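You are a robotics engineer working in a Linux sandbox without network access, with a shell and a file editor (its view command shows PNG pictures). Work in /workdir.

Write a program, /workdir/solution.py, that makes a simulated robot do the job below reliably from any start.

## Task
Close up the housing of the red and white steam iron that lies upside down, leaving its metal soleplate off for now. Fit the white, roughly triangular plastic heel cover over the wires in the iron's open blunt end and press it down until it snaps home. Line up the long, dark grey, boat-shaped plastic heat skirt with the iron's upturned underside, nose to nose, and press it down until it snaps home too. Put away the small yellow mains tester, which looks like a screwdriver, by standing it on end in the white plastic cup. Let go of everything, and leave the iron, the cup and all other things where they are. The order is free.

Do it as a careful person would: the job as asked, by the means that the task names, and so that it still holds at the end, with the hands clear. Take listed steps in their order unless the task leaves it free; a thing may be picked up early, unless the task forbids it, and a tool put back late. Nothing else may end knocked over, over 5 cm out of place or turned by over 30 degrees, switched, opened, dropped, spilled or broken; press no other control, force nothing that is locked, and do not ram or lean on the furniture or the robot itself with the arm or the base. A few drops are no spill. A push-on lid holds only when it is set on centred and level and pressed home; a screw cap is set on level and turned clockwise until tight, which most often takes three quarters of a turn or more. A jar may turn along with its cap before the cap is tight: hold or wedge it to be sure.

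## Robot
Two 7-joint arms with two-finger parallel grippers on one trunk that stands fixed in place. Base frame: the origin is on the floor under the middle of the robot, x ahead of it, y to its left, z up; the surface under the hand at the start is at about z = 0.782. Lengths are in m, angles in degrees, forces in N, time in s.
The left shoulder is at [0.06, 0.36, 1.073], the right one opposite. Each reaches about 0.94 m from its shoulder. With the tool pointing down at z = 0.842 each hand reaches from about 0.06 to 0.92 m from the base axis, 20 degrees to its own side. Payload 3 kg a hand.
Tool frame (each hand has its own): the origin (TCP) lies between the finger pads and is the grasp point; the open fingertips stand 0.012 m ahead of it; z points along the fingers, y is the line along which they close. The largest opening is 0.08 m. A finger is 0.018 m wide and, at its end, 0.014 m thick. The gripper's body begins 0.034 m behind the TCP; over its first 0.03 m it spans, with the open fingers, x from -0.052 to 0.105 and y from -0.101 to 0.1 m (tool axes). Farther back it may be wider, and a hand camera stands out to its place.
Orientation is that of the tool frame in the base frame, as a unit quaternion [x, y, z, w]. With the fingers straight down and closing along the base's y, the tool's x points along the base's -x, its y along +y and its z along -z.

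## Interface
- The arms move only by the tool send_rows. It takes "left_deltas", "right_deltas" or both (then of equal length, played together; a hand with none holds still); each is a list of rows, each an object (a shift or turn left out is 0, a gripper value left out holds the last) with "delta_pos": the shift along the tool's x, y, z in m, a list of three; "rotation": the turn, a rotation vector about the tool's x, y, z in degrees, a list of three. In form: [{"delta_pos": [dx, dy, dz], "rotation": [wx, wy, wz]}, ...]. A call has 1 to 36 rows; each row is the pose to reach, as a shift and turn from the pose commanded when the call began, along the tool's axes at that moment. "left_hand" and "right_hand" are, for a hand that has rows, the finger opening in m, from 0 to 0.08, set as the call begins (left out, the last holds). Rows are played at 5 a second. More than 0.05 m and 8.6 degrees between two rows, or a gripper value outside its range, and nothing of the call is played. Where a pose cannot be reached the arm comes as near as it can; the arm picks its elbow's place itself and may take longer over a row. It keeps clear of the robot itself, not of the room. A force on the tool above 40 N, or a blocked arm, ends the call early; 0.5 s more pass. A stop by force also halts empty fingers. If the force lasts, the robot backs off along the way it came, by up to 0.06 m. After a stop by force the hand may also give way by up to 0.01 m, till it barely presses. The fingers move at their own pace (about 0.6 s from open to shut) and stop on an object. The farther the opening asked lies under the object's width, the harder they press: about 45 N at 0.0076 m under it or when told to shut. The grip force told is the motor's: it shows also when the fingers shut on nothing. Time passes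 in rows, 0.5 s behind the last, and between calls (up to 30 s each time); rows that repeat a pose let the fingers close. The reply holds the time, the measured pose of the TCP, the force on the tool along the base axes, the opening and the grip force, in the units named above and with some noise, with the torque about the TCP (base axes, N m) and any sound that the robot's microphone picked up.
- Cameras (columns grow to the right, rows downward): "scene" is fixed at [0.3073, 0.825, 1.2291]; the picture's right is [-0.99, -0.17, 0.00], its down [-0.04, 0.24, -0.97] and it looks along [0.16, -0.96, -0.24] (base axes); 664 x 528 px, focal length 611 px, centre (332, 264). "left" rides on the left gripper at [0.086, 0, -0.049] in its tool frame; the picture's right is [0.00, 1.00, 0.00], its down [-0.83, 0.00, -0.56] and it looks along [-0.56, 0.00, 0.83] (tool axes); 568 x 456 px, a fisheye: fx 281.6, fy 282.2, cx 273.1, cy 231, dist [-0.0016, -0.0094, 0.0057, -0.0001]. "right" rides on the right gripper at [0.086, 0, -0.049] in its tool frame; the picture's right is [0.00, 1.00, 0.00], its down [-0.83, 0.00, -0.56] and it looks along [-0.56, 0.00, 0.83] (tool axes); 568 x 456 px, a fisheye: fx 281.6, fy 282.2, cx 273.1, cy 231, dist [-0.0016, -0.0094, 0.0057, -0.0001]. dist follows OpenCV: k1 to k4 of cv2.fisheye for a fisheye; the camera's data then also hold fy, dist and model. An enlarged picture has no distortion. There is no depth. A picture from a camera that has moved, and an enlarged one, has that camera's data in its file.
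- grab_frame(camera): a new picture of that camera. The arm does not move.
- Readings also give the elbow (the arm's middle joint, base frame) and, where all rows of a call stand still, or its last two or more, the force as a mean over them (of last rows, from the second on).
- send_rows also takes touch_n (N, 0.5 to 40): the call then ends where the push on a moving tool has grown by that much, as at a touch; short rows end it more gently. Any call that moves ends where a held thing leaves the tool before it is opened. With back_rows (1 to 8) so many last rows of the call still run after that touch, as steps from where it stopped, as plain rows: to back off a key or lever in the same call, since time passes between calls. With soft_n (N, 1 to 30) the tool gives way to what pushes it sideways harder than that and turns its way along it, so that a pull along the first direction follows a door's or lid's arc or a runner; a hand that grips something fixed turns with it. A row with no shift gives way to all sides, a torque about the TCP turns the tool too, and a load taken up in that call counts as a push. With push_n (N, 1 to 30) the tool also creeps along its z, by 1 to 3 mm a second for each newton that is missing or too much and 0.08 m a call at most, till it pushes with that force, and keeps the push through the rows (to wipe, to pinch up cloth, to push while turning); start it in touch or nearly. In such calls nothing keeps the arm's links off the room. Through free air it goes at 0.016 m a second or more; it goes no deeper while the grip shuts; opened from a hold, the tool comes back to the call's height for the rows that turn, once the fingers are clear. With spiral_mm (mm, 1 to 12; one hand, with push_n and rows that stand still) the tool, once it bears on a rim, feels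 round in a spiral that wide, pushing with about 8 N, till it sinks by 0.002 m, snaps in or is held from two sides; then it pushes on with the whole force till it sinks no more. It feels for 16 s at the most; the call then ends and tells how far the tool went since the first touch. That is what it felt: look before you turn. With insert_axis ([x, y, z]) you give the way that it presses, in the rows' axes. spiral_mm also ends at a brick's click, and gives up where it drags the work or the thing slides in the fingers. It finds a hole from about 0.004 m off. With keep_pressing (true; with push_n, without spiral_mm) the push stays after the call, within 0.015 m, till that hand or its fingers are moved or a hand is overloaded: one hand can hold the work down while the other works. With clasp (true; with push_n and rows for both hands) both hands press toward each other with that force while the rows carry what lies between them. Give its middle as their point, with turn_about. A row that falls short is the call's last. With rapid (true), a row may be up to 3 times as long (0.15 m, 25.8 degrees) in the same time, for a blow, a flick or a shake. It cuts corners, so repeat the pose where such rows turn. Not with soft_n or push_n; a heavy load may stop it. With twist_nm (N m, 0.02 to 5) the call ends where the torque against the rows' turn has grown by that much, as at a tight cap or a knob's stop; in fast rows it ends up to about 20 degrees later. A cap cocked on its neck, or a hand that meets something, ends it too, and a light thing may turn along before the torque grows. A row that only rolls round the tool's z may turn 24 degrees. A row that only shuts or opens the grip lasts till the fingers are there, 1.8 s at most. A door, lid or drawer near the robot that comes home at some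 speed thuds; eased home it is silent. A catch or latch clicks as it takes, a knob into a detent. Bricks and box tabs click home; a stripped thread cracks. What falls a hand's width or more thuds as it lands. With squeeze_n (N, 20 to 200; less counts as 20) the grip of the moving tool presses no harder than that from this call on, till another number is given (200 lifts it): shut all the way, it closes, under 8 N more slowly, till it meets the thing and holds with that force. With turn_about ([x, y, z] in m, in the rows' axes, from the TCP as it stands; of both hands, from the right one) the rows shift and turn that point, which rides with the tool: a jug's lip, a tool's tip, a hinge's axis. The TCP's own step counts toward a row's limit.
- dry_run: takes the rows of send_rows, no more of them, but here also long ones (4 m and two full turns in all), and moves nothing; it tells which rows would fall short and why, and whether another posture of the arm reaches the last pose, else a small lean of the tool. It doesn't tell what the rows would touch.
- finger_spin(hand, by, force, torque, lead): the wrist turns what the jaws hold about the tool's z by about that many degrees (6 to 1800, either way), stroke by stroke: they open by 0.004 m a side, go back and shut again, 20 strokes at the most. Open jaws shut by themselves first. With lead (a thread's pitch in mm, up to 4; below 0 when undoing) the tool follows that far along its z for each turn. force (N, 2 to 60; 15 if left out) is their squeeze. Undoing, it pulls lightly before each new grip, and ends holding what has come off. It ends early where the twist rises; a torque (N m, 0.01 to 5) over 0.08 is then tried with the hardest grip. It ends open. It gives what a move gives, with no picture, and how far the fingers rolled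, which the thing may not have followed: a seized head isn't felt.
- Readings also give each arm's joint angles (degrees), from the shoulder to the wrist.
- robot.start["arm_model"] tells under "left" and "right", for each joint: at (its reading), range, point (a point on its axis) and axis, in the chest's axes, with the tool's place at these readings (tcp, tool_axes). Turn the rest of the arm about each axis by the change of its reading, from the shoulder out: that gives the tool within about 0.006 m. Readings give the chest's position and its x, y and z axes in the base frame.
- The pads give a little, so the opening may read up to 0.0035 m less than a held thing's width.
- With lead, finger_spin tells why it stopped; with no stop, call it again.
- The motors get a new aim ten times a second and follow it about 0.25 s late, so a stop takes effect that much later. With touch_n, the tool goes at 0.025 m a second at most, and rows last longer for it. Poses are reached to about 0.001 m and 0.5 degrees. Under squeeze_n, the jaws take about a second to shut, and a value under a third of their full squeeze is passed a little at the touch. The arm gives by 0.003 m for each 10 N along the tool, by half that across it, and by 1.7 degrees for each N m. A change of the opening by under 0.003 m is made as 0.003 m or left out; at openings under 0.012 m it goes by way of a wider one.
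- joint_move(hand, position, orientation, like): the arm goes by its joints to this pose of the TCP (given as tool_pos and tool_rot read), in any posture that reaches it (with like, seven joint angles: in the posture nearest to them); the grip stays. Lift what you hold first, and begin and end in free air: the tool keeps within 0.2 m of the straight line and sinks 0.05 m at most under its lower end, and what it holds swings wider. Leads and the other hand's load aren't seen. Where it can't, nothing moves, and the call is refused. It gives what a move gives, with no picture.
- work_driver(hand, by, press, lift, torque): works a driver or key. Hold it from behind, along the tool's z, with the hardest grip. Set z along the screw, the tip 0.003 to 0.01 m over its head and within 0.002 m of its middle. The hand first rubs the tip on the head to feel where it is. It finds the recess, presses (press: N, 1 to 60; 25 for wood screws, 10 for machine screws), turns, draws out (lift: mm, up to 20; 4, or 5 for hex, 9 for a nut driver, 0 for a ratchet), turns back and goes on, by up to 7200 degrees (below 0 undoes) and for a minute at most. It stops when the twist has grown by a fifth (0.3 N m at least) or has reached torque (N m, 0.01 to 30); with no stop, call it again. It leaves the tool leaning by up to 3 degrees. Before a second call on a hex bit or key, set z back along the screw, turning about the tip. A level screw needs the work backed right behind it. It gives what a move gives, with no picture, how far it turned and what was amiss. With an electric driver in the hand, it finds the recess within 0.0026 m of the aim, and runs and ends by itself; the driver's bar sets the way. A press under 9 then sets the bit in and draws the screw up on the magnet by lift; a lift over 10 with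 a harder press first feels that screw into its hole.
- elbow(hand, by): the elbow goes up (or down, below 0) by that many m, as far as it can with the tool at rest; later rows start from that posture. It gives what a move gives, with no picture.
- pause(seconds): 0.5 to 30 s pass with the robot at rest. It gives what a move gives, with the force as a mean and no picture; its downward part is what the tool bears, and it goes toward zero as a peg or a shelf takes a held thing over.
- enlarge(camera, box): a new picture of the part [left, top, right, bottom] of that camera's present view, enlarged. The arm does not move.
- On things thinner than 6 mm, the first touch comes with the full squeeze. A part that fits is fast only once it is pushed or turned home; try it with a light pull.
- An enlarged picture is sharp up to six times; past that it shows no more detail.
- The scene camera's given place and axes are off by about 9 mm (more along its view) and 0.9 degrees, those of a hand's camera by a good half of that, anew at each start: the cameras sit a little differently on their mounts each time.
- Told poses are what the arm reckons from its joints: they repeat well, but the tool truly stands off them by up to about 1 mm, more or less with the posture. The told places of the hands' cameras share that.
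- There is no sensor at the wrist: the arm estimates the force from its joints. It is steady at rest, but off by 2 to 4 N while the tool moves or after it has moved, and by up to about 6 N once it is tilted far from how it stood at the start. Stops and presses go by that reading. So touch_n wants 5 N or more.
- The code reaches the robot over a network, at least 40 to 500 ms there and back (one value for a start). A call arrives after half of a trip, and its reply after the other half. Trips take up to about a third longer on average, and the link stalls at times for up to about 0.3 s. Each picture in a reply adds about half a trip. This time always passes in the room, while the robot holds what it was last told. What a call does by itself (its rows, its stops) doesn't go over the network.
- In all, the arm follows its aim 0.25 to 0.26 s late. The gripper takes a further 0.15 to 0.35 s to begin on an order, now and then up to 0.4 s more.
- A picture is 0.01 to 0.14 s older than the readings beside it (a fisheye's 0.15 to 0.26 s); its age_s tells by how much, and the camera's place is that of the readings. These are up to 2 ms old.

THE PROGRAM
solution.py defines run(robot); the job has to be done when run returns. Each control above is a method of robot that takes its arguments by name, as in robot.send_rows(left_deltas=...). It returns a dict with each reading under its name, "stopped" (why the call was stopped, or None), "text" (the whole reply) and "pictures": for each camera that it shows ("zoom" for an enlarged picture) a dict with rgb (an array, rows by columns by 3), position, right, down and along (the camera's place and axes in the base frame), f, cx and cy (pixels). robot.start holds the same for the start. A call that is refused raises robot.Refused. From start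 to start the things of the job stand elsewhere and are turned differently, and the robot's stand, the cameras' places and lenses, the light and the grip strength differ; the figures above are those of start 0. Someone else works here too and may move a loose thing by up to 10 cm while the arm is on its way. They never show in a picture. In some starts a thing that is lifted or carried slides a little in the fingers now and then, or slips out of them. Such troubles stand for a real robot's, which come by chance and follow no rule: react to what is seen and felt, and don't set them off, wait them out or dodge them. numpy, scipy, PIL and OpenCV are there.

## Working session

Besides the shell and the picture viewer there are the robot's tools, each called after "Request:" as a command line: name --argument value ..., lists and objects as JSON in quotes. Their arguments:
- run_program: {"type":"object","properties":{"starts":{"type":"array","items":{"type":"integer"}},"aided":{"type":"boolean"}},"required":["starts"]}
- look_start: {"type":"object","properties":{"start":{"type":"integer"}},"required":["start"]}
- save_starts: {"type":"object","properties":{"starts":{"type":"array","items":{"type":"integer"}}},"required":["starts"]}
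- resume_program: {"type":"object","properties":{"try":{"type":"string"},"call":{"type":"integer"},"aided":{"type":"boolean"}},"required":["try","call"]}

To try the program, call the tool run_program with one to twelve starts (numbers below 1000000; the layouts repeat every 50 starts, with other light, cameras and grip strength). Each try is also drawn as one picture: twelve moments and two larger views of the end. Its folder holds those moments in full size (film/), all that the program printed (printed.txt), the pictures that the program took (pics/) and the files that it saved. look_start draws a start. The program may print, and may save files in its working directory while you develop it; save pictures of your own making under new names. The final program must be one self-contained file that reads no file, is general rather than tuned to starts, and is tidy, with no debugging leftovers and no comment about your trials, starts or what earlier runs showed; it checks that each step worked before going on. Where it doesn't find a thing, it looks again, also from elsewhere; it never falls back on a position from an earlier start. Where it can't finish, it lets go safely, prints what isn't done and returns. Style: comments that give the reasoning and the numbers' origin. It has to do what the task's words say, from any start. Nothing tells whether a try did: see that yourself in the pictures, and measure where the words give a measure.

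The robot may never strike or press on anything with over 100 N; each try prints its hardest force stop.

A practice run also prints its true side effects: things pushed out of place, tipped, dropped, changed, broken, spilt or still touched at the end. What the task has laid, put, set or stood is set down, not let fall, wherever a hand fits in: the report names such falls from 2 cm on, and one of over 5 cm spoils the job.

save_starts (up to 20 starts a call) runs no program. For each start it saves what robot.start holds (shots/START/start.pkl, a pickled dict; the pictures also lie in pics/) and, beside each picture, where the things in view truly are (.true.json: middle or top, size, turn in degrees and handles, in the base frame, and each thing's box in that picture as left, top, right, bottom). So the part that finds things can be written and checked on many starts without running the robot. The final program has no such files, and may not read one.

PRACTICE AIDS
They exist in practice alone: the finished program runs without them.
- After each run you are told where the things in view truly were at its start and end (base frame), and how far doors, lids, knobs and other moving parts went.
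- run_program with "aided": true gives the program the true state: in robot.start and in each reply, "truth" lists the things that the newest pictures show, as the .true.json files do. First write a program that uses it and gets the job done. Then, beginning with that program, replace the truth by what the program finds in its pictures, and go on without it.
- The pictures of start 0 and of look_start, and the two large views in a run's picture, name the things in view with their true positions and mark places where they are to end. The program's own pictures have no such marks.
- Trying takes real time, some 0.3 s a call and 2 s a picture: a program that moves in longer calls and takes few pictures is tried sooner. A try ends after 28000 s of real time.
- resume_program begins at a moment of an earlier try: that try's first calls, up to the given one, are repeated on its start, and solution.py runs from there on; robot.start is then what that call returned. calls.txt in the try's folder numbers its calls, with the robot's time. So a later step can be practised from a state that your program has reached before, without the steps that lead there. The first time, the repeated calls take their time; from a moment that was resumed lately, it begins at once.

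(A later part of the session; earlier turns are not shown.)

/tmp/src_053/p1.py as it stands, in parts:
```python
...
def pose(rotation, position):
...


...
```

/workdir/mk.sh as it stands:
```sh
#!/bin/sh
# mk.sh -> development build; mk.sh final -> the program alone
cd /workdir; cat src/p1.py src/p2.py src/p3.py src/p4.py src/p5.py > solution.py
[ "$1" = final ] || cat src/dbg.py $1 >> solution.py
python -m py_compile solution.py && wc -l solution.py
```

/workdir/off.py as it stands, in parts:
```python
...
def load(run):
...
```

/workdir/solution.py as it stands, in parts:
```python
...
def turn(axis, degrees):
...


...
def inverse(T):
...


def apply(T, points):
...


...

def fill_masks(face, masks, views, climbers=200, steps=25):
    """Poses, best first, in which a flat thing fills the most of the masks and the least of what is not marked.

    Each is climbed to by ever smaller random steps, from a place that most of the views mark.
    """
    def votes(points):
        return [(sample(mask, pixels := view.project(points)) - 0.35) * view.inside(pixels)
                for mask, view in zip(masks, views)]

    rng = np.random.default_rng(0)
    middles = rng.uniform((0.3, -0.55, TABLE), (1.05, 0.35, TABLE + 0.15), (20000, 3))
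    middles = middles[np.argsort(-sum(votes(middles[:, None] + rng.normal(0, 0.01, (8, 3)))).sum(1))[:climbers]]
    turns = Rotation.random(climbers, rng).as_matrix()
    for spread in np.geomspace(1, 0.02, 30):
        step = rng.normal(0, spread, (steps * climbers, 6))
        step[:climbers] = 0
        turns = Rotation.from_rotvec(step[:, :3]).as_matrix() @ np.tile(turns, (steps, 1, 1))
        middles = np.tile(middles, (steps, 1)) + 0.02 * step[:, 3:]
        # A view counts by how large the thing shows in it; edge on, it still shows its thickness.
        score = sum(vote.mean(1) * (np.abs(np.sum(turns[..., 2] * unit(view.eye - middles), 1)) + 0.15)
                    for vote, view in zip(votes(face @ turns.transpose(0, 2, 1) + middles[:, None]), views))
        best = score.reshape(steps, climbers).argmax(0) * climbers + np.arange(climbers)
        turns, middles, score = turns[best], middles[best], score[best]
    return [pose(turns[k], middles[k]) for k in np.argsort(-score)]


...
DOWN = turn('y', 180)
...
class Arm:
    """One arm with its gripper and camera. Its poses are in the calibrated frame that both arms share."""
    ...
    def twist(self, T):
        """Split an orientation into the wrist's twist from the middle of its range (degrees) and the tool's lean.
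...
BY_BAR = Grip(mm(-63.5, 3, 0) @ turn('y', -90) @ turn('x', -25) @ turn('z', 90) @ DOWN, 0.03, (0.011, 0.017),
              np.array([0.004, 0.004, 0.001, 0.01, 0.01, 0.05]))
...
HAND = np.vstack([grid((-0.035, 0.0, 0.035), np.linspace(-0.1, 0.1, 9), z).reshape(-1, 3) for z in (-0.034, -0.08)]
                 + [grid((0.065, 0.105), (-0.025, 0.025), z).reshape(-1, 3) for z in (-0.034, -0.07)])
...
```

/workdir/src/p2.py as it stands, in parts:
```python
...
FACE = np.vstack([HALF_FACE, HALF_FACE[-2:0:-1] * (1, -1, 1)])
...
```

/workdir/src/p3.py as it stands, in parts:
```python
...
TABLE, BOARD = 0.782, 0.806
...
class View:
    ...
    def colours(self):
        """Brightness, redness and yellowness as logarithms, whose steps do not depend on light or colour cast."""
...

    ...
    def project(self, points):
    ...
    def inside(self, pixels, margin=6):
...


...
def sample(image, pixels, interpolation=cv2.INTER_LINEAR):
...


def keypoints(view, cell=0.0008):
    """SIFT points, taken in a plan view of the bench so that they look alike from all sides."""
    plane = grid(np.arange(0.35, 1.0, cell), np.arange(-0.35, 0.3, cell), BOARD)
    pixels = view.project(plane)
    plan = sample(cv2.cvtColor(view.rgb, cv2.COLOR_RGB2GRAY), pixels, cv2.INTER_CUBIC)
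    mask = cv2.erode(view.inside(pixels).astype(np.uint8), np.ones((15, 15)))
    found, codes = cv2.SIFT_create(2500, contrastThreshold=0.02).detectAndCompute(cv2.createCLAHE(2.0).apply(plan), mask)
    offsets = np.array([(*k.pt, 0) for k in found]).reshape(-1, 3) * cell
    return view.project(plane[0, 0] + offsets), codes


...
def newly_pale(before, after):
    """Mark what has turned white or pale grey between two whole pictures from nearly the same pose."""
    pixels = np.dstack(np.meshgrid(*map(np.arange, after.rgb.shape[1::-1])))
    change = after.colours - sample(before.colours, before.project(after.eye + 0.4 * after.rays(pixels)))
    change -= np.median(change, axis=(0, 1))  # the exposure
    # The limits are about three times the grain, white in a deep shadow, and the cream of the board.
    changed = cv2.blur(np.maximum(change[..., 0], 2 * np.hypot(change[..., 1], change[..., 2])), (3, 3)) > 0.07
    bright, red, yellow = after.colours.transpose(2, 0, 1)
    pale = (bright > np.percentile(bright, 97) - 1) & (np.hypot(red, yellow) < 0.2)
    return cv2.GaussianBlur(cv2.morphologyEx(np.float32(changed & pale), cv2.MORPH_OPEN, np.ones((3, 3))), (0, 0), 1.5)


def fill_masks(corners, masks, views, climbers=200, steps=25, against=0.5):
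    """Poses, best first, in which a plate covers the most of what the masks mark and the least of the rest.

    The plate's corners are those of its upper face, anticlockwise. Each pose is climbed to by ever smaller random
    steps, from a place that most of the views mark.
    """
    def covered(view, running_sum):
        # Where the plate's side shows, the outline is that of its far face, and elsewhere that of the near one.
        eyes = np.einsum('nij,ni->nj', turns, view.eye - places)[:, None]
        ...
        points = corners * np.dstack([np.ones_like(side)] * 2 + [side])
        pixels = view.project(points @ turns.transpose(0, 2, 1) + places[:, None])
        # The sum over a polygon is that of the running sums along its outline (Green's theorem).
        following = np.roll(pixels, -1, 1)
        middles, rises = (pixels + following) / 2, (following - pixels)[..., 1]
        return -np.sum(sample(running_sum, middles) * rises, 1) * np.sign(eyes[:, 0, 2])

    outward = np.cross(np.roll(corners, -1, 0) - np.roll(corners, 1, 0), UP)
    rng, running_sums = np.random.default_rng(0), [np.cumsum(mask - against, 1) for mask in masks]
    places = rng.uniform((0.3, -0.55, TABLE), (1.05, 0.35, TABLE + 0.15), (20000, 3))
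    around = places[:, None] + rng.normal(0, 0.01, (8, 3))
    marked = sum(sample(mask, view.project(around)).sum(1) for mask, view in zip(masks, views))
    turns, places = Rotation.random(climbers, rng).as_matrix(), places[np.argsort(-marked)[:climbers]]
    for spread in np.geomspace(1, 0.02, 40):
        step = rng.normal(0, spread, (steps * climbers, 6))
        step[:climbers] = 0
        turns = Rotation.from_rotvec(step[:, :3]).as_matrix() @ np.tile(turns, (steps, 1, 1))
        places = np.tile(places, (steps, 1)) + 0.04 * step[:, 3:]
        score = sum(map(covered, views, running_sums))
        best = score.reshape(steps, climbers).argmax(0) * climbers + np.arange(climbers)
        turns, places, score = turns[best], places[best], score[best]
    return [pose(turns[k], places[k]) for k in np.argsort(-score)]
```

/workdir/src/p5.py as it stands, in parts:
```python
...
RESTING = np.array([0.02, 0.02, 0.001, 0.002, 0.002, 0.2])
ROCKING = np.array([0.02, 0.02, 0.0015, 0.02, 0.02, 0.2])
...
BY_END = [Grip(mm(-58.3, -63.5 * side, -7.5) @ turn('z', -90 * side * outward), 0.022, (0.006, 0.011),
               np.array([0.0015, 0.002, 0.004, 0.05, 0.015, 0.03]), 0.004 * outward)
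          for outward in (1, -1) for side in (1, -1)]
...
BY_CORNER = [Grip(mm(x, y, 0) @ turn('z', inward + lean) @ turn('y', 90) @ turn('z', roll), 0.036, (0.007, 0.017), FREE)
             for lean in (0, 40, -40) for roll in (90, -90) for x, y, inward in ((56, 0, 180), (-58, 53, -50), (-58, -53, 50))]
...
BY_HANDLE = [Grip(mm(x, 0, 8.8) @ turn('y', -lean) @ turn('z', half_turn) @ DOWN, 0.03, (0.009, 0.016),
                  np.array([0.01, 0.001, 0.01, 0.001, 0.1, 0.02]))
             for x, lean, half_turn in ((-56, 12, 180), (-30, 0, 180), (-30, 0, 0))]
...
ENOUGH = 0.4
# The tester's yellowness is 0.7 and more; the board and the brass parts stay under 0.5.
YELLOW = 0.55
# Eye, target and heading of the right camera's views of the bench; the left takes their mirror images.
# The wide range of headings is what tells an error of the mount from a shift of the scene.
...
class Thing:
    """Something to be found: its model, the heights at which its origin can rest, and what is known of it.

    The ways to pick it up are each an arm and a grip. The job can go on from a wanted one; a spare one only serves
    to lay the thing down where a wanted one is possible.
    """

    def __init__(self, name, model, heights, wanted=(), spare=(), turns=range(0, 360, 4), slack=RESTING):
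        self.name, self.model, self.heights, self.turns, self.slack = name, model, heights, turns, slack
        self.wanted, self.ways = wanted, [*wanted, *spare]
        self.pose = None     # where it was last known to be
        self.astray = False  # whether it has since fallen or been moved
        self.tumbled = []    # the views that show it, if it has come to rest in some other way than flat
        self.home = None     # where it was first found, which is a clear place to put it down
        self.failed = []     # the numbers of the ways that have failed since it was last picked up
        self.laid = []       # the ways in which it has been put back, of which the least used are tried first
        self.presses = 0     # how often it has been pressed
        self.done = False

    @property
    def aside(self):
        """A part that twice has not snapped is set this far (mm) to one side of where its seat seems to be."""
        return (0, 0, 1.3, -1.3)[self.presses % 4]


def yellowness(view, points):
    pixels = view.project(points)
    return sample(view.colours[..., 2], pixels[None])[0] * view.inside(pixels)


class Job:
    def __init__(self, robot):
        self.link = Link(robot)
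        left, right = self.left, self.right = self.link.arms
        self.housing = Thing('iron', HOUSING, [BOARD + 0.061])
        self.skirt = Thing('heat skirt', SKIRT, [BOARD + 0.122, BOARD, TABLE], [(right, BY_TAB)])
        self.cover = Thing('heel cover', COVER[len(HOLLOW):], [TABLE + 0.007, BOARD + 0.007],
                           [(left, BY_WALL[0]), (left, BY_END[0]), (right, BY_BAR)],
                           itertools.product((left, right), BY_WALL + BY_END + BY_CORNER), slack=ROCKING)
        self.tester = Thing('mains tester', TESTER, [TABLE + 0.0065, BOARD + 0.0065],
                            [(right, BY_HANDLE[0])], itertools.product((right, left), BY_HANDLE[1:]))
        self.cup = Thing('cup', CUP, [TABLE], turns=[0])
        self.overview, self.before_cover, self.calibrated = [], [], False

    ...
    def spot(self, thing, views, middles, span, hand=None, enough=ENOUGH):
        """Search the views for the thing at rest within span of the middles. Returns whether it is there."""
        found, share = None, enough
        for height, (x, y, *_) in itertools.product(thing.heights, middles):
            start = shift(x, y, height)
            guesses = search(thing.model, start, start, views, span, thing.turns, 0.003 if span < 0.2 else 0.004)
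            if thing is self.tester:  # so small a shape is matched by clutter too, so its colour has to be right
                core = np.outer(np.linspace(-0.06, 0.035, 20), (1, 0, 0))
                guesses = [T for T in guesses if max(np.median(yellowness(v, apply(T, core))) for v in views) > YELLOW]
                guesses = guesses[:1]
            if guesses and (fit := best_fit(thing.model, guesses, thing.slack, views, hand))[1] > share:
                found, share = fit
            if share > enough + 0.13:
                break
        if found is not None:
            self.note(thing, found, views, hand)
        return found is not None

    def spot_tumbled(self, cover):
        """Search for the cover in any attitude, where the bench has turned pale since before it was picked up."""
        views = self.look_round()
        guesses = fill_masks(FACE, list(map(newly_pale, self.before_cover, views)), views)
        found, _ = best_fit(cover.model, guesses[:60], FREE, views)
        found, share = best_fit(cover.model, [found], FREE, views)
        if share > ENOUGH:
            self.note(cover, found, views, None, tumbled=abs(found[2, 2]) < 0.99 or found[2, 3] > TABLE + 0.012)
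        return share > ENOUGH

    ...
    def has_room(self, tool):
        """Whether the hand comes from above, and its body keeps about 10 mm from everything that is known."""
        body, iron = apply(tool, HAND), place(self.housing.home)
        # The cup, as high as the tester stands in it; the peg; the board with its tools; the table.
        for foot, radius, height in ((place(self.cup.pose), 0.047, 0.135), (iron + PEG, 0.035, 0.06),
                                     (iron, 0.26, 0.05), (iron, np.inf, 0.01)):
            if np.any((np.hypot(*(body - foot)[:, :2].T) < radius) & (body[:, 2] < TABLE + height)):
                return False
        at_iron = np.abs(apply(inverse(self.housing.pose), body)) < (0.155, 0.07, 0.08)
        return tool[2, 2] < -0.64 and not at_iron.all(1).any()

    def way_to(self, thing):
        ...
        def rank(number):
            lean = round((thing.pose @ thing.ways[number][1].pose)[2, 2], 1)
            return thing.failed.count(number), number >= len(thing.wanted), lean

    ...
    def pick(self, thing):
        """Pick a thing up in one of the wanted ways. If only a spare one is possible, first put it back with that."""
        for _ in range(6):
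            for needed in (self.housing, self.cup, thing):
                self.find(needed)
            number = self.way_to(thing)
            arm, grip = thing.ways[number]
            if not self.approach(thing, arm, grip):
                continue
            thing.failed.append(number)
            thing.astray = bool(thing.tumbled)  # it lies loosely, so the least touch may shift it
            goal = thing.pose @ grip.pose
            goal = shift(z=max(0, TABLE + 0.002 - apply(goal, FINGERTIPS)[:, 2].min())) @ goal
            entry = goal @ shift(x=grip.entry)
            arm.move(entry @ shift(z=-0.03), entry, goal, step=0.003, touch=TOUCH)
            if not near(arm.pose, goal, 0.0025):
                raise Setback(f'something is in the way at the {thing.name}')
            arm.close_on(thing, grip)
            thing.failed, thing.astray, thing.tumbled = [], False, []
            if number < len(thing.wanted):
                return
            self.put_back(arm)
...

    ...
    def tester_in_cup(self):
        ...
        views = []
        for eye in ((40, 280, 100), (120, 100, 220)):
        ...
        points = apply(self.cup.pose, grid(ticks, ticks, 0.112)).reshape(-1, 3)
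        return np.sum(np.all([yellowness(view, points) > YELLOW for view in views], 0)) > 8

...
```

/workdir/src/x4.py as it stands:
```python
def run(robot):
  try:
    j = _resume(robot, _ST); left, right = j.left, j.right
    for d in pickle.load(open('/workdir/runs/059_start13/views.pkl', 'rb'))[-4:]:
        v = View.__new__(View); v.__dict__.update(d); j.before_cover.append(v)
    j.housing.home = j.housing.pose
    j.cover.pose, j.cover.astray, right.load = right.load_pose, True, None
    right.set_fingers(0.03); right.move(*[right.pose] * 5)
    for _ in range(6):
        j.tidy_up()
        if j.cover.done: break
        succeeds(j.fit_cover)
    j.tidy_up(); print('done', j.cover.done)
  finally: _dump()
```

```bash
cd /workdir && python - <<'E'
def sub(f, old, new):
    s=open(f).read(); assert s.count(old)==1, (f, old, s.count(old)); open(f,'w').write(s.replace(old,new))
f='src/p3.py'
sub(f,", steps=25, against=0.5)",", steps=25)")
sub(f,"    rng, running_sums = np.random.default_rng(0), [np.cumsum(mask - against, 1) for mask in masks]\n    places = rng.uniform((0.3, -0.55, TABLE), (1.05, 0.35, TABLE + 0.15), (20000, 3))",
"    running_sums = [np.cumsum(mask - 0.4, 1) for mask in masks]  # under a half, since parts may be hidden\n    rng, bench = np.random.default_rng(0), [(0.3, -0.55, TABLE), (1.05, 0.35, TABLE + 0.15)]\n    places = rng.uniform(*bench, (20000, 3))")
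sub(f,"places = np.tile(places, (steps, 1)) + 0.04 * step[:, 3:]","places = np.clip(np.tile(places, (steps, 1)) + 0.04 * step[:, 3:], *bench)")
E
./mk.sh final; python - <<'E'
exec(open('/workdir/solution.py').read())
import pickle
S=pickle.load(open('/workdir/runs/066_start13/state.pkl','rb'))[25]
c,h=S['things']['cover']['pose'],S['things']['housing']['pose']
print((inverse(h)@c).round(3))
T=c@BY_BAR.pose; print(T.round(2)); print((apply(inverse(h),apply(T,HAND))[:,2]).min())
E
grep -E "fit_cover.*press_home" runs/053_start10/joints.txt | head -1
```

```text
1318 solution.py
[[ 0.009 -0.     1.    -0.146]
 [-0.003  1.     0.     0.002]
 [-1.    -0.003  0.009  0.001]
 [ 0.     0.     0.     1.   ]]
[[ 0.82 -0.41  0.39  0.83]
 [-0.38 -0.91 -0.17 -0.19]
 [ 0.43 -0.   -0.9   0.93]
 [ 0.    0.    0.    1.  ]]
0.07931724621114689
114 right [  -3   46   23   78  -46   46 -114] [ 833.  -195.   933.7] [0.9, -0.9, 3.5] 0.0145 ['succeeds', 'fit_cover', 'g', 'press_home', 'send']
```

```bash
cd /workdir && python - <<'E'
def sub(f, old, new):
    s=open(f).read(); assert s.count(old)==1, (f, old, s.count(old)); open(f,'w').write(s.replace(old,new))
f='src/p3.py'
sub(f,'''def keypoints(''','''def yellow(view):
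    """The tester's yellowness is 0.7 and more; the board and the brass parts stay under 0.5."""
    return view.colours[..., 2] > 0.55


def pale(view):
    """White plastic is at least a third as bright as the brightest things, and less coloured than the board."""
    bright, *hue = view.colours.transpose(2, 0, 1)
    return (bright > np.percentile(bright, 97) - 1) & (np.hypot(*hue) < 0.2)


def shows_as(colour, view, points):
    """Which of the points have this colour in the view."""
    pixels = view.project(points)
    return (sample(np.float32(colour(view)), pixels[None])[0] > 0.5) & view.inside(pixels)


def keypoints(''')
sub(f,'''    # The limits are about three times the grain, white in a deep shadow, and the cream of the board.
    changed = cv2.blur(np.maximum(change[..., 0], 2 * np.hypot(change[..., 1], change[..., 2])), (3, 3)) > 0.07
    bright, red, yellow = after.colours.transpose(2, 0, 1)
    pale = (bright > np.percentile(bright, 97) - 1) & (np.hypot(red, yellow) < 0.2)
    return cv2.GaussianBlur(cv2.morphologyEx(np.float32(changed & pale), cv2.MORPH_OPEN, np.ones((3, 3))), (0, 0), 1.5)
''','''    change = cv2.blur(np.maximum(change[..., 0], 2 * np.hypot(change[..., 1], change[..., 2])), (3, 3))
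    marked = np.float32((change > 0.07) & pale(after))  # about three times the grain
    return cv2.GaussianBlur(cv2.morphologyEx(marked, cv2.MORPH_OPEN, np.ones((3, 3))), (0, 0), 1.5)
''')
f='src/p5.py'
sub(f,'''# The tester's yellowness is 0.7 and more; the board and the brass parts stay under 0.5.
YELLOW = 0.55
''','')
sub(f,'''def yellowness(view, points):
    pixels = view.project(points)
    return sample(view.colours[..., 2], pixels[None])[0] * view.inside(pixels)


''','')
sub(f,'''turns=range(0, 360, 4), slack=RESTING):
        self.name, self.model, self.heights, self.turns, self.slack = name, model, heights, turns, slack
''','''turns=range(0, 360, 4), slack=RESTING,
                 colour=None, core=None):
        self.name, self.model, self.heights, self.turns, self.slack = name, model, heights, turns, slack
        self.colour, self.core = colour, core
''')
sub(f,'''    The ways to pick it up are each''','''    So plain a shape as the cover's or the tester's is matched by clutter too, so its core has to have its colour.
    The ways to pick it up are each''')
sub(f,"[TABLE + 0.007, BOARD + 0.007],","[TABLE + 0.007],")
sub(f,"BY_WALL + BY_END + BY_CORNER), slack=ROCKING)","BY_WALL + BY_END + BY_CORNER),\n                           slack=ROCKING, colour=pale, core=np.vstack([0.4 * FACE, 0.75 * FACE]))")
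sub(f,"itertools.product((right, left), BY_HANDLE[1:]))","itertools.product((right, left), BY_HANDLE[1:]),\n                            colour=yellow, core=np.outer(np.linspace(-0.06, 0.035, 20), (1, 0, 0)))")
sub(f,'''            if thing is self.tester:  # so small a shape is matched by clutter too, so its colour has to be right
                core = np.outer(np.linspace(-0.06, 0.035, 20), (1, 0, 0))
                guesses = [T for T in guesses if max(np.median(yellowness(v, apply(T, core))) for v in views) > YELLOW]
                guesses = guesses[:1]
''','''            if thing.colour:
                guesses = [T for T in guesses
                           if any(shows_as(thing.colour, view, apply(T, thing.core)).mean() > 0.6 for view in views)][:1]
''')
sub(f,"[yellowness(view, points) > YELLOW for view in views]","[shows_as(yellow, view, points) for view in views]")
sub(f,"guesses[:60]","guesses[:100]")
sub(f,"< (0.155, 0.07, 0.08)","< (0.155, 0.07, 0.075)")
sub(f,"return thing.failed.count(number), number >= len(thing.wanted), lean","return thing.failed.count(number) + 1.5 * (number >= len(thing.wanted)), lean")
E
sed -i 's/for _ in range(6):/for _ in range(3):/' src/x4.py; ./mk.sh "src/st.py src/x4.py"; cat > tr.sh <<'E'
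#!/bin/sh
# tr.sh RUN [from] [to] [width]: compact trace
awk -v a=${2:-0} -v b=${3:-9999} '$1>=a && $1<=b' runs/$1*/trace.txt | grep -v -E " dry |spot .* False|track iron" | sed -e 's/; the commanded pose.*//' -e 's/approached as far as the arm can: //' | cut -c1-${4:-150}
E
```

```text
1443 solution.py
```

Request:
resume_program --try "040_start13" --call 115 --aided true

```text
start 13: the program ran to its end; ended at 397 s after 53 calls; force stops 0; side effects: none; picture: runs/067_start13/film.png
truly, at the start (base frame, m): steam iron housing middle [0.901, -0.066, 0.867], turned 66.0 degrees; yellow mains tester middle [0.486, -0.13, 0.788], turned -90.0 degrees; plastic cup middle [0.393, -0.035, 0.83], turned 156.0 degrees; iron soleplate middle [0.713, -0.135, 0.815], turned 147.0 degrees; iron heel cover middle [0.541, 0.099, 0.789], turned -56.0 degrees; bit case lid middle [0.779, 0.1, 0.819], turned to -0.0 degrees (shut 0.0, open 165.0); red steam seal middle [0.733, 0.062, 0.809], turned -90.0 degrees; screwdriver bit case middle [0.776, 0.108, 0.81], turned -63.0 degrees; black rag middle [0.676, -0.425, 0.799], its own corners [[0.662, -0.26, 0.785], [0.586, -0.575, 0.785], [0.706, -0.574, 0.785], [0.779, -0.282, 0.809]], 56% lying open; large fibre router front antenna middle [0.814, 0.371, 0.838], turned to 4.4 degrees (shut 4.0, open 95.0); iron heat skirt middle [0.882, -0.034, 0.941], turned 57.0 degrees; large fibre router middle [0.885, 0.296, 0.831], turned -40.0 degrees; long red screwdriver middle [0.783, -0.239, 0.816], turned -87.0 degrees; pliers handle middle [0.822, -0.364, 0.812], turned to 0.0 degrees (shut 0.0, open 32.0); steel spring clip middle [0.793, -0.41, 0.808], turned -148.0 degrees
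truly, at the end (base frame, m): steam iron housing middle [0.901, -0.066, 0.867], turned 66.0 degrees; yellow mains tester middle [0.388, -0.032, 0.843], turned 82.0 degrees; plastic cup middle [0.393, -0.035, 0.83], turned 156.0 degrees; black rag middle [0.676, -0.425, 0.799], its own corners [[0.662, -0.26, 0.785], [0.586, -0.575, 0.785], [0.706, -0.574, 0.785], [0.779, -0.282, 0.809]], 56% lying open; fan motor shaft middle [0.789, -0.644, 0.913], turned to -0.0 degrees (shut 0.0, open 360.0); large fibre router front antenna middle [0.814, 0.371, 0.838], turned to 4.4 degrees (shut 4.0, open 95.0); white fan capacitor middle [0.809, -0.454, 0.818], turned -36.0 degrees; steel spring clip middle [0.793, -0.41, 0.808], turned -148.0 degrees; small screw middle [0.776, -0.327, 0.809], turned -140.0 degrees; iron heel cover middle [0.799, -0.193, 0.86], turned 63.0 degrees; pliers handle middle [0.822, -0.364, 0.812], turned to 0.0 degrees (shut 0.0, open 32.0); small screw middle [0.831, -0.456, 0.809], turned -5.0 degrees; red pliers middle [0.837, -0.376, 0.813], turned 38.0 degrees; fan canopy middle [0.877, -0.451, 0.841], turned -162.0 degrees
truly, parts that move: bit case lid turns from 0 (shut) to 165 (open) degrees: -0 at the start, -0 to -0 on the way, -0 at the end; large fibre router front antenna turns from 4 (shut) to 95 (open) degrees: 4.4 at the start, 4.4 to 4.4 on the way, 4.4 at the end; pliers handle turns from 0 (shut) to 32 (open) degrees: 0 at the start, 0 to 0 on the way, 0 at the end; skirt's neutral contact slides from 0 (shut) to 2 (open) mm: -0 at the start, -0 to -0 on the way, -0 at the end; skirt's live contact slides from 0 (shut) to 2 (open) mm: -0 at the start, -0 to -0 on the way, -0 at the end; steel terminal screw turns from 0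 (shut) to 1080 (open) degrees: 0 at the start, 0 to 0 on the way, 0 at the end; brass terminal screw turns from 0 (shut) to 1080 (open) degrees: 360 at the start, 360 to 360 on the way, 360 at the end; fan motor shaft turns from 0 (shut) to 360 (open) degrees: -0 at the start, -0 to -0 on the way, -0 at the end
Setback: no hand can get at the heel cover.
Setback: no hand can get at the heel cover.
Setback: no hand can get at the heel cover.
done False
```

Request:
resume_program --try "040_start13" --call 117 --aided true

```text
start 13: the program ran to its end; ended at 318 s after 23 calls; force stops 0; side effects: none; picture: runs/068_start13/film.png
truly, at the start (base frame, m): steam iron housing middle [0.901, -0.066, 0.867], turned 66.0 degrees; yellow mains tester middle [0.486, -0.13, 0.788], turned -90.0 degrees; plastic cup middle [0.393, -0.035, 0.83], turned 156.0 degrees; iron soleplate middle [0.713, -0.135, 0.815], turned 147.0 degrees; iron heel cover middle [0.541, 0.099, 0.789], turned -56.0 degrees; bit case lid middle [0.779, 0.1, 0.819], turned to -0.0 degrees (shut 0.0, open 165.0); red steam seal middle [0.733, 0.062, 0.809], turned -90.0 degrees; screwdriver bit case middle [0.776, 0.108, 0.81], turned -63.0 degrees; black rag middle [0.676, -0.425, 0.799], its own corners [[0.662, -0.26, 0.785], [0.586, -0.575, 0.785], [0.706, -0.574, 0.785], [0.779, -0.282, 0.809]], 56% lying open; large fibre router front antenna middle [0.814, 0.371, 0.838], turned to 4.4 degrees (shut 4.0, open 95.0); iron heat skirt middle [0.882, -0.034, 0.941], turned 57.0 degrees; large fibre router middle [0.885, 0.296, 0.831], turned -40.0 degrees; long red screwdriver middle [0.783, -0.239, 0.816], turned -87.0 degrees; pliers handle middle [0.822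, -0.364, 0.812], turned to 0.0 degrees (shut 0.0, open 32.0); steel spring clip middle [0.793, -0.41, 0.808], turned -148.0 degrees
truly, at the end (base frame, m): steam iron housing middle [0.901, -0.066, 0.867], turned 66.0 degrees; yellow mains tester middle [0.388, -0.032, 0.843], turned 82.0 degrees; plastic cup middle [0.393, -0.035, 0.83], turned 156.0 degrees; black rag middle [0.676, -0.425, 0.799], its own corners [[0.662, -0.26, 0.785], [0.586, -0.575, 0.785], [0.706, -0.574, 0.785], [0.779, -0.282, 0.809]], 56% lying open; fan motor shaft middle [0.789, -0.644, 0.913], turned to -0.0 degrees (shut 0.0, open 360.0); large fibre router front antenna middle [0.814, 0.371, 0.838], turned to 4.4 degrees (shut 4.0, open 95.0); white fan capacitor middle [0.809, -0.454, 0.818], turned -36.0 degrees; steel spring clip middle [0.793, -0.41, 0.808], turned -148.0 degrees; small screw middle [0.776, -0.327, 0.809], turned -140.0 degrees; pliers handle middle [0.822, -0.364, 0.812], turned to 0.0 degrees (shut 0.0, open 32.0); small screw middle [0.831, -0.456, 0.809], turned -5.0 degrees; red pliers middle [0.837, -0.376, 0.813], turned 38.0 degrees; small screw middle [0.829, -0.475, 0.809], turned -175.0 degrees; small screw middle [0.838, -0.464, 0.809], turned -170.0 degrees
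truly, parts that move: bit case lid turns from 0 (shut) to 165 (open) degrees: -0 at the start, -0 to -0 on the way, -0 at the end; large fibre router front antenna turns from 4 (shut) to 95 (open) degrees: 4.4 at the start, 4.4 to 4.4 on the way, 4.4 at the end; pliers handle turns from 0 (shut) to 32 (open) degrees: 0 at the start, 0 to 0 on the way, 0 at the end; skirt's neutral contact slides from 0 (shut) to 2 (open) mm: -0 at the start, -0 to -0 on the way, -0 at the end; skirt's live contact slides from 0 (shut) to 2 (open) mm: -0 at the start, -0 to -0 on the way, -0 at the end; brass terminal screw turns from 0 (shut) to 1080 (open) degrees: 360 at the start, 360 to 360 on the way, 360 at the end; steel terminal screw turns from 0 (shut) to 1080 (open) degrees: 0 at the start, 0 to 0 on the way, 0 at the end; fan motor shaft turns from 0 (shut) to 360 (open) degrees: -0 at the start, -0 to -0 on the way, -0 at the end
Setback: no hand can get at the heel cover.
Setback: no hand can get at the heel cover.
Setback: no hand can get at the heel cover.
done False
```

Request:
resume_program --try "040_start13" --call 118 --aided true

```text
start 13: the program ran to its end; ended at 459 s after 100 calls; force stops 0; side effects: none; picture: runs/069_start13/film.png
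truly, at the start (base frame, m): steam iron housing middle [0.901, -0.066, 0.867], turned 66.0 degrees; yellow mains tester middle [0.486, -0.13, 0.788], turned -90.0 degrees; plastic cup middle [0.393, -0.035, 0.83], turned 156.0 degrees; iron soleplate middle [0.713, -0.135, 0.815], turned 147.0 degrees; iron heel cover middle [0.541, 0.099, 0.789], turned -56.0 degrees; bit case lid middle [0.779, 0.1, 0.819], turned to -0.0 degrees (shut 0.0, open 165.0); red steam seal middle [0.733, 0.062, 0.809], turned -90.0 degrees; screwdriver bit case middle [0.776, 0.108, 0.81], turned -63.0 degrees; black rag middle [0.676, -0.425, 0.799], its own corners [[0.662, -0.26, 0.785], [0.586, -0.575, 0.785], [0.706, -0.574, 0.785], [0.779, -0.282, 0.809]], 56% lying open; large fibre router front antenna middle [0.814, 0.371, 0.838], turned to 4.4 degrees (shut 4.0, open 95.0); iron heat skirt middle [0.882, -0.034, 0.941], turned 57.0 degrees; large fibre router middle [0.885, 0.296, 0.831], turned -40.0 degrees; long red screwdriver middle [0.783, -0.239, 0.816], turned -87.0 degrees; pliers handle middle [0.822, -0.364, 0.812], turned to 0.0 degrees (shut 0.0, open 32.0); steel spring clip middle [0.793, -0.41, 0.808], turned -148.0 degrees
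truly, at the end (base frame, m): steam iron housing middle [0.902, -0.065, 0.867], turned 66.0 degrees; yellow mains tester middle [0.388, -0.032, 0.843], turned 82.0 degrees; plastic cup middle [0.393, -0.035, 0.83], turned 156.0 degrees; black rag middle [0.676, -0.425, 0.799], its own corners [[0.662, -0.26, 0.785], [0.586, -0.575, 0.785], [0.706, -0.574, 0.785], [0.779, -0.282, 0.809]], 56% lying open; fan motor shaft middle [0.789, -0.644, 0.913], turned to -0.0 degrees (shut 0.0, open 360.0); large fibre router front antenna middle [0.814, 0.371, 0.838], turned to 4.4 degrees (shut 4.0, open 95.0); white fan capacitor middle [0.809, -0.454, 0.818], turned -36.0 degrees; steel spring clip middle [0.793, -0.41, 0.808], turned -148.0 degrees; small screw middle [0.776, -0.327, 0.809], turned -140.0 degrees; pliers handle middle [0.822, -0.364, 0.812], turned to 0.0 degrees (shut 0.0, open 32.0); red pliers middle [0.837, -0.376, 0.813], turned 38.0 degrees; iron heel cover middle [0.835, -0.196, 0.87], turned 66.0 degrees
truly, parts that move: bit case lid turns from 0 (shut) to 165 (open) degrees: -0 at the start, -0 to -0 on the way, -0 at the end; large fibre router front antenna turns from 4 (shut) to 95 (open) degrees: 4.4 at the start, 4.4 to 4.4 on the way, 4.4 at the end; pliers handle turns from 0 (shut) to 32 (open) degrees: 0 at the start, 0 to 0 on the way, 0 at the end; skirt's neutral contact slides from 0 (shut) to 2 (open) mm: -0 at the start, -0 to -0 on the way, -0 at the end; skirt's live contact slides from 0 (shut) to 2 (open) mm: -0 at the start, -0 to -0 on the way, -0 at the end; brass terminal screw turns from 0 (shut) to 1080 (open) degrees: 360 at the start, 360 to 360 on the way, 360 at the end; steel terminal screw turns from 0 (shut)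 to 1080 (open) degrees: 0 at the start, 0 to 0 on the way, 0 at the end; fan motor shaft turns from 0 (shut) to 360 (open) degrees: -0 at the start, -0 to -0 on the way, -0 at the end
Setback: something is in the way at the heel cover.
Setback: something is in the way at the heel cover.
Setback: something is in the way at the heel cover.
done False
```

```bash
cd /workdir; for r in 067 068 069; do echo "== $r"; ./tr.sh ${r} 0 999 170 | head -40; done
```

```text
== 067
 22 309.3 spot_tumbled True [ 798.5 -193.6  861.   -38.8   -0.3] [-0.55 -0.78 -0.29] True [0.65, 0.65, 0.01, 0.65] ([0.799, -0.193, 0.86], 63.0, 56, [0.777, 0.944])
 22 309.3 SETBACK no hand can get at the heel cover
 37 348.1 spot_tumbled True [ 798.3 -193.7  861.2  -38.8   -0.3] [-0.55 -0.78 -0.29] True [0.65, 0.65, 0.01, 0.65] ([0.799, -0.193, 0.86], 63.0, 56, [0.777, 0.944])
 37 348.1 SETBACK no hand can get at the heel cover
 52 387.5 spot_tumbled True [ 798.5 -193.6  861.   -38.9   -0.3] [-0.55 -0.78 -0.3 ] True [0.64, 0.64, 0.01, 0.63] ([0.799, -0.193, 0.86], 63.0, 56, [0.777, 0.944])
 52 387.5 SETBACK no hand can get at the heel cover
== 068
 10 286.0 spot heel cover True [ 928.8 -270.5  789.8  176.5   -1. ] [0.64, 0.23, 0.63]
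 10 286.0 SETBACK no hand can get at the heel cover
 17 302.0 spot heel cover True [ 922.3 -255.8  789.   178.3   -1. ] [0.64, 0.19, 0.64]
 17 302.0 SETBACK no hand can get at the heel cover
 22 314.2 spot heel cover True [ 921.6 -261.7  789.5  178.8   -1. ] [0.63, 0.16, 0.65]
 22 314.2 SETBACK no hand can get at the heel cover
== 069
 22 314.1 spot_tumbled True [ 833.2 -196.2  869.   -47.2   -0. ] [-1.   -0.01 -0.  ] True [0.65, 0.64, 0.0, 0.63] ([0.833, -0.196, 0.87], 66.0, 0, [0.807, 0.933])
 30 325.7 way_to right [34] -0.98
 35 337.4 touch stopped in row 17 (right hand) [0.7857, -0.1729, 0.9311] [-0.2, 0.8, 1.2] 18
 35 337.4 SETBACK something is in the way at the heel cover
 51 372.2 spot_tumbled True [ 834.3 -195.9  868.9  -55.7   -0. ] [-1. -0. -0.] True [0.64, 0.64, 0.06, 0.62] ([0.835, -0.196, 0.87], 66.0, 0, [0.807, 0.933])
 58 382.1 way_to right [37] -0.98
 63 393.9 touch stopped in row 17 (right hand) [0.7861, -0.1742, 0.9309] [-0.2, 1.3, 2.1] 18
 63 393.9 SETBACK something is in the way at the heel cover
 80 430.4 spot_tumbled True [ 834.  -196.9  873.    41.5    0. ] [-1.   -0.01  0.02] True [0.56, 0.55, 0.0, 0.53] ([0.835, -0.196, 0.87], 66.0, 0, [0.807, 0.933])
 93 440.3 way_to right [34] -0.98
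 98 453.5 touch stopped in row 16 (right hand) [0.7853, -0.1737, 0.9309] [-0.4, -0.4, 1.9] 19
 98 453.5 SETBACK something is in the way at the heel cover
```

```bash
cd /workdir && grep " dry " runs/069_start13/trace.txt | head -3 | cut -c1-250; python - <<'E'
exec(open('/workdir/solution.py').read().split('# ---- development only')[0])
import pickle
S=pickle.load(open('/workdir/runs/069_start13/state.pkl','rb'))[25]
c,h=S['things']['cover']['pose'],S['things']['housing']['pose']
T=c@BY_BAR.pose; B=apply(T,HAND); print(apply(inverse(h),B)[:,2].min())
a=Arm.__new__(Arm); a.side=-1; print(a.twist(T), a.twist(turn('z',-60)@DOWN))
E
grep -E "offer_cover|fit_cover" runs/053_start10/joints.txt | grep right | head -12 | cut -c1-70
```

```text
 23 314.1 dry right hand would fall short: row 24, 25, 26, 27, 28, 29, 30 (row 24: joint 7 at its end (1 is at the shoulder); short by 0.003 m and 103.0 degrees; another posture of the arm reaches the last pose)
 25 324.2 dry left hand would fall short: row 7, 8, 9, 10 (row 7: the arm is stretched; short by 0.013 m and 1.0 degrees; no clear posture reaches the last pose from here)
 27 325.7 dry left hand would fall short: row 16, 17, 18, 19, 20 (row 16: the arm is stretched; short by 0.03 m and 6.0 degrees; no clear posture reaches the last pose from here)
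0.07977301620983968
(np.float64(91.53899430420086), array([-1.85095726e-01, -4.01170186e-01, -1.97171857e-16])) (np.float64(-124.0), array([-2.12115048e-16, -1.22464680e-16,  0.00000000e+00]))
96 right [ -17    0   52  127    9   31 -135] [ 545.1   -8.7 1063.8] [
99 right [  -6   18   42  123  -20   23 -114] [566.   15.7 974.8] [0.3
100 right [  -6   18   42  123  -19   23 -114] [565.9  15.8 975. ] [0.
103 right [ -3   2  33 133 -38  36 -97] [ 551.4 -112.8  988.8] [2.4, 0
109 right [  -6   41   25   83  -45   47 -116] [ 822.1 -217.2  970. ] 
112 right [  -4   45   24   80  -46   46 -115] [ 828.6 -202.5  941. ] 
113 right [  -3   46   23   78  -46   46 -115] [ 832.8 -195.2  935.8] 
114 right [  -3   46   23   78  -46   46 -114] [ 833.  -195.   933.7] 
115 right [  -3   46   23   78  -46   46 -114] [ 833.1 -195.   932.5] 
116 right [  -3   46   23   78  -46   46 -114] [ 833.  -194.9  932.4] 
117 right [  -3   46   23   78  -47   46 -114] [ 833.  -194.9  932.3] 
118 right [  -2   46   23   78  -47   46 -114] [ 833.  -194.9  932.3] 
```

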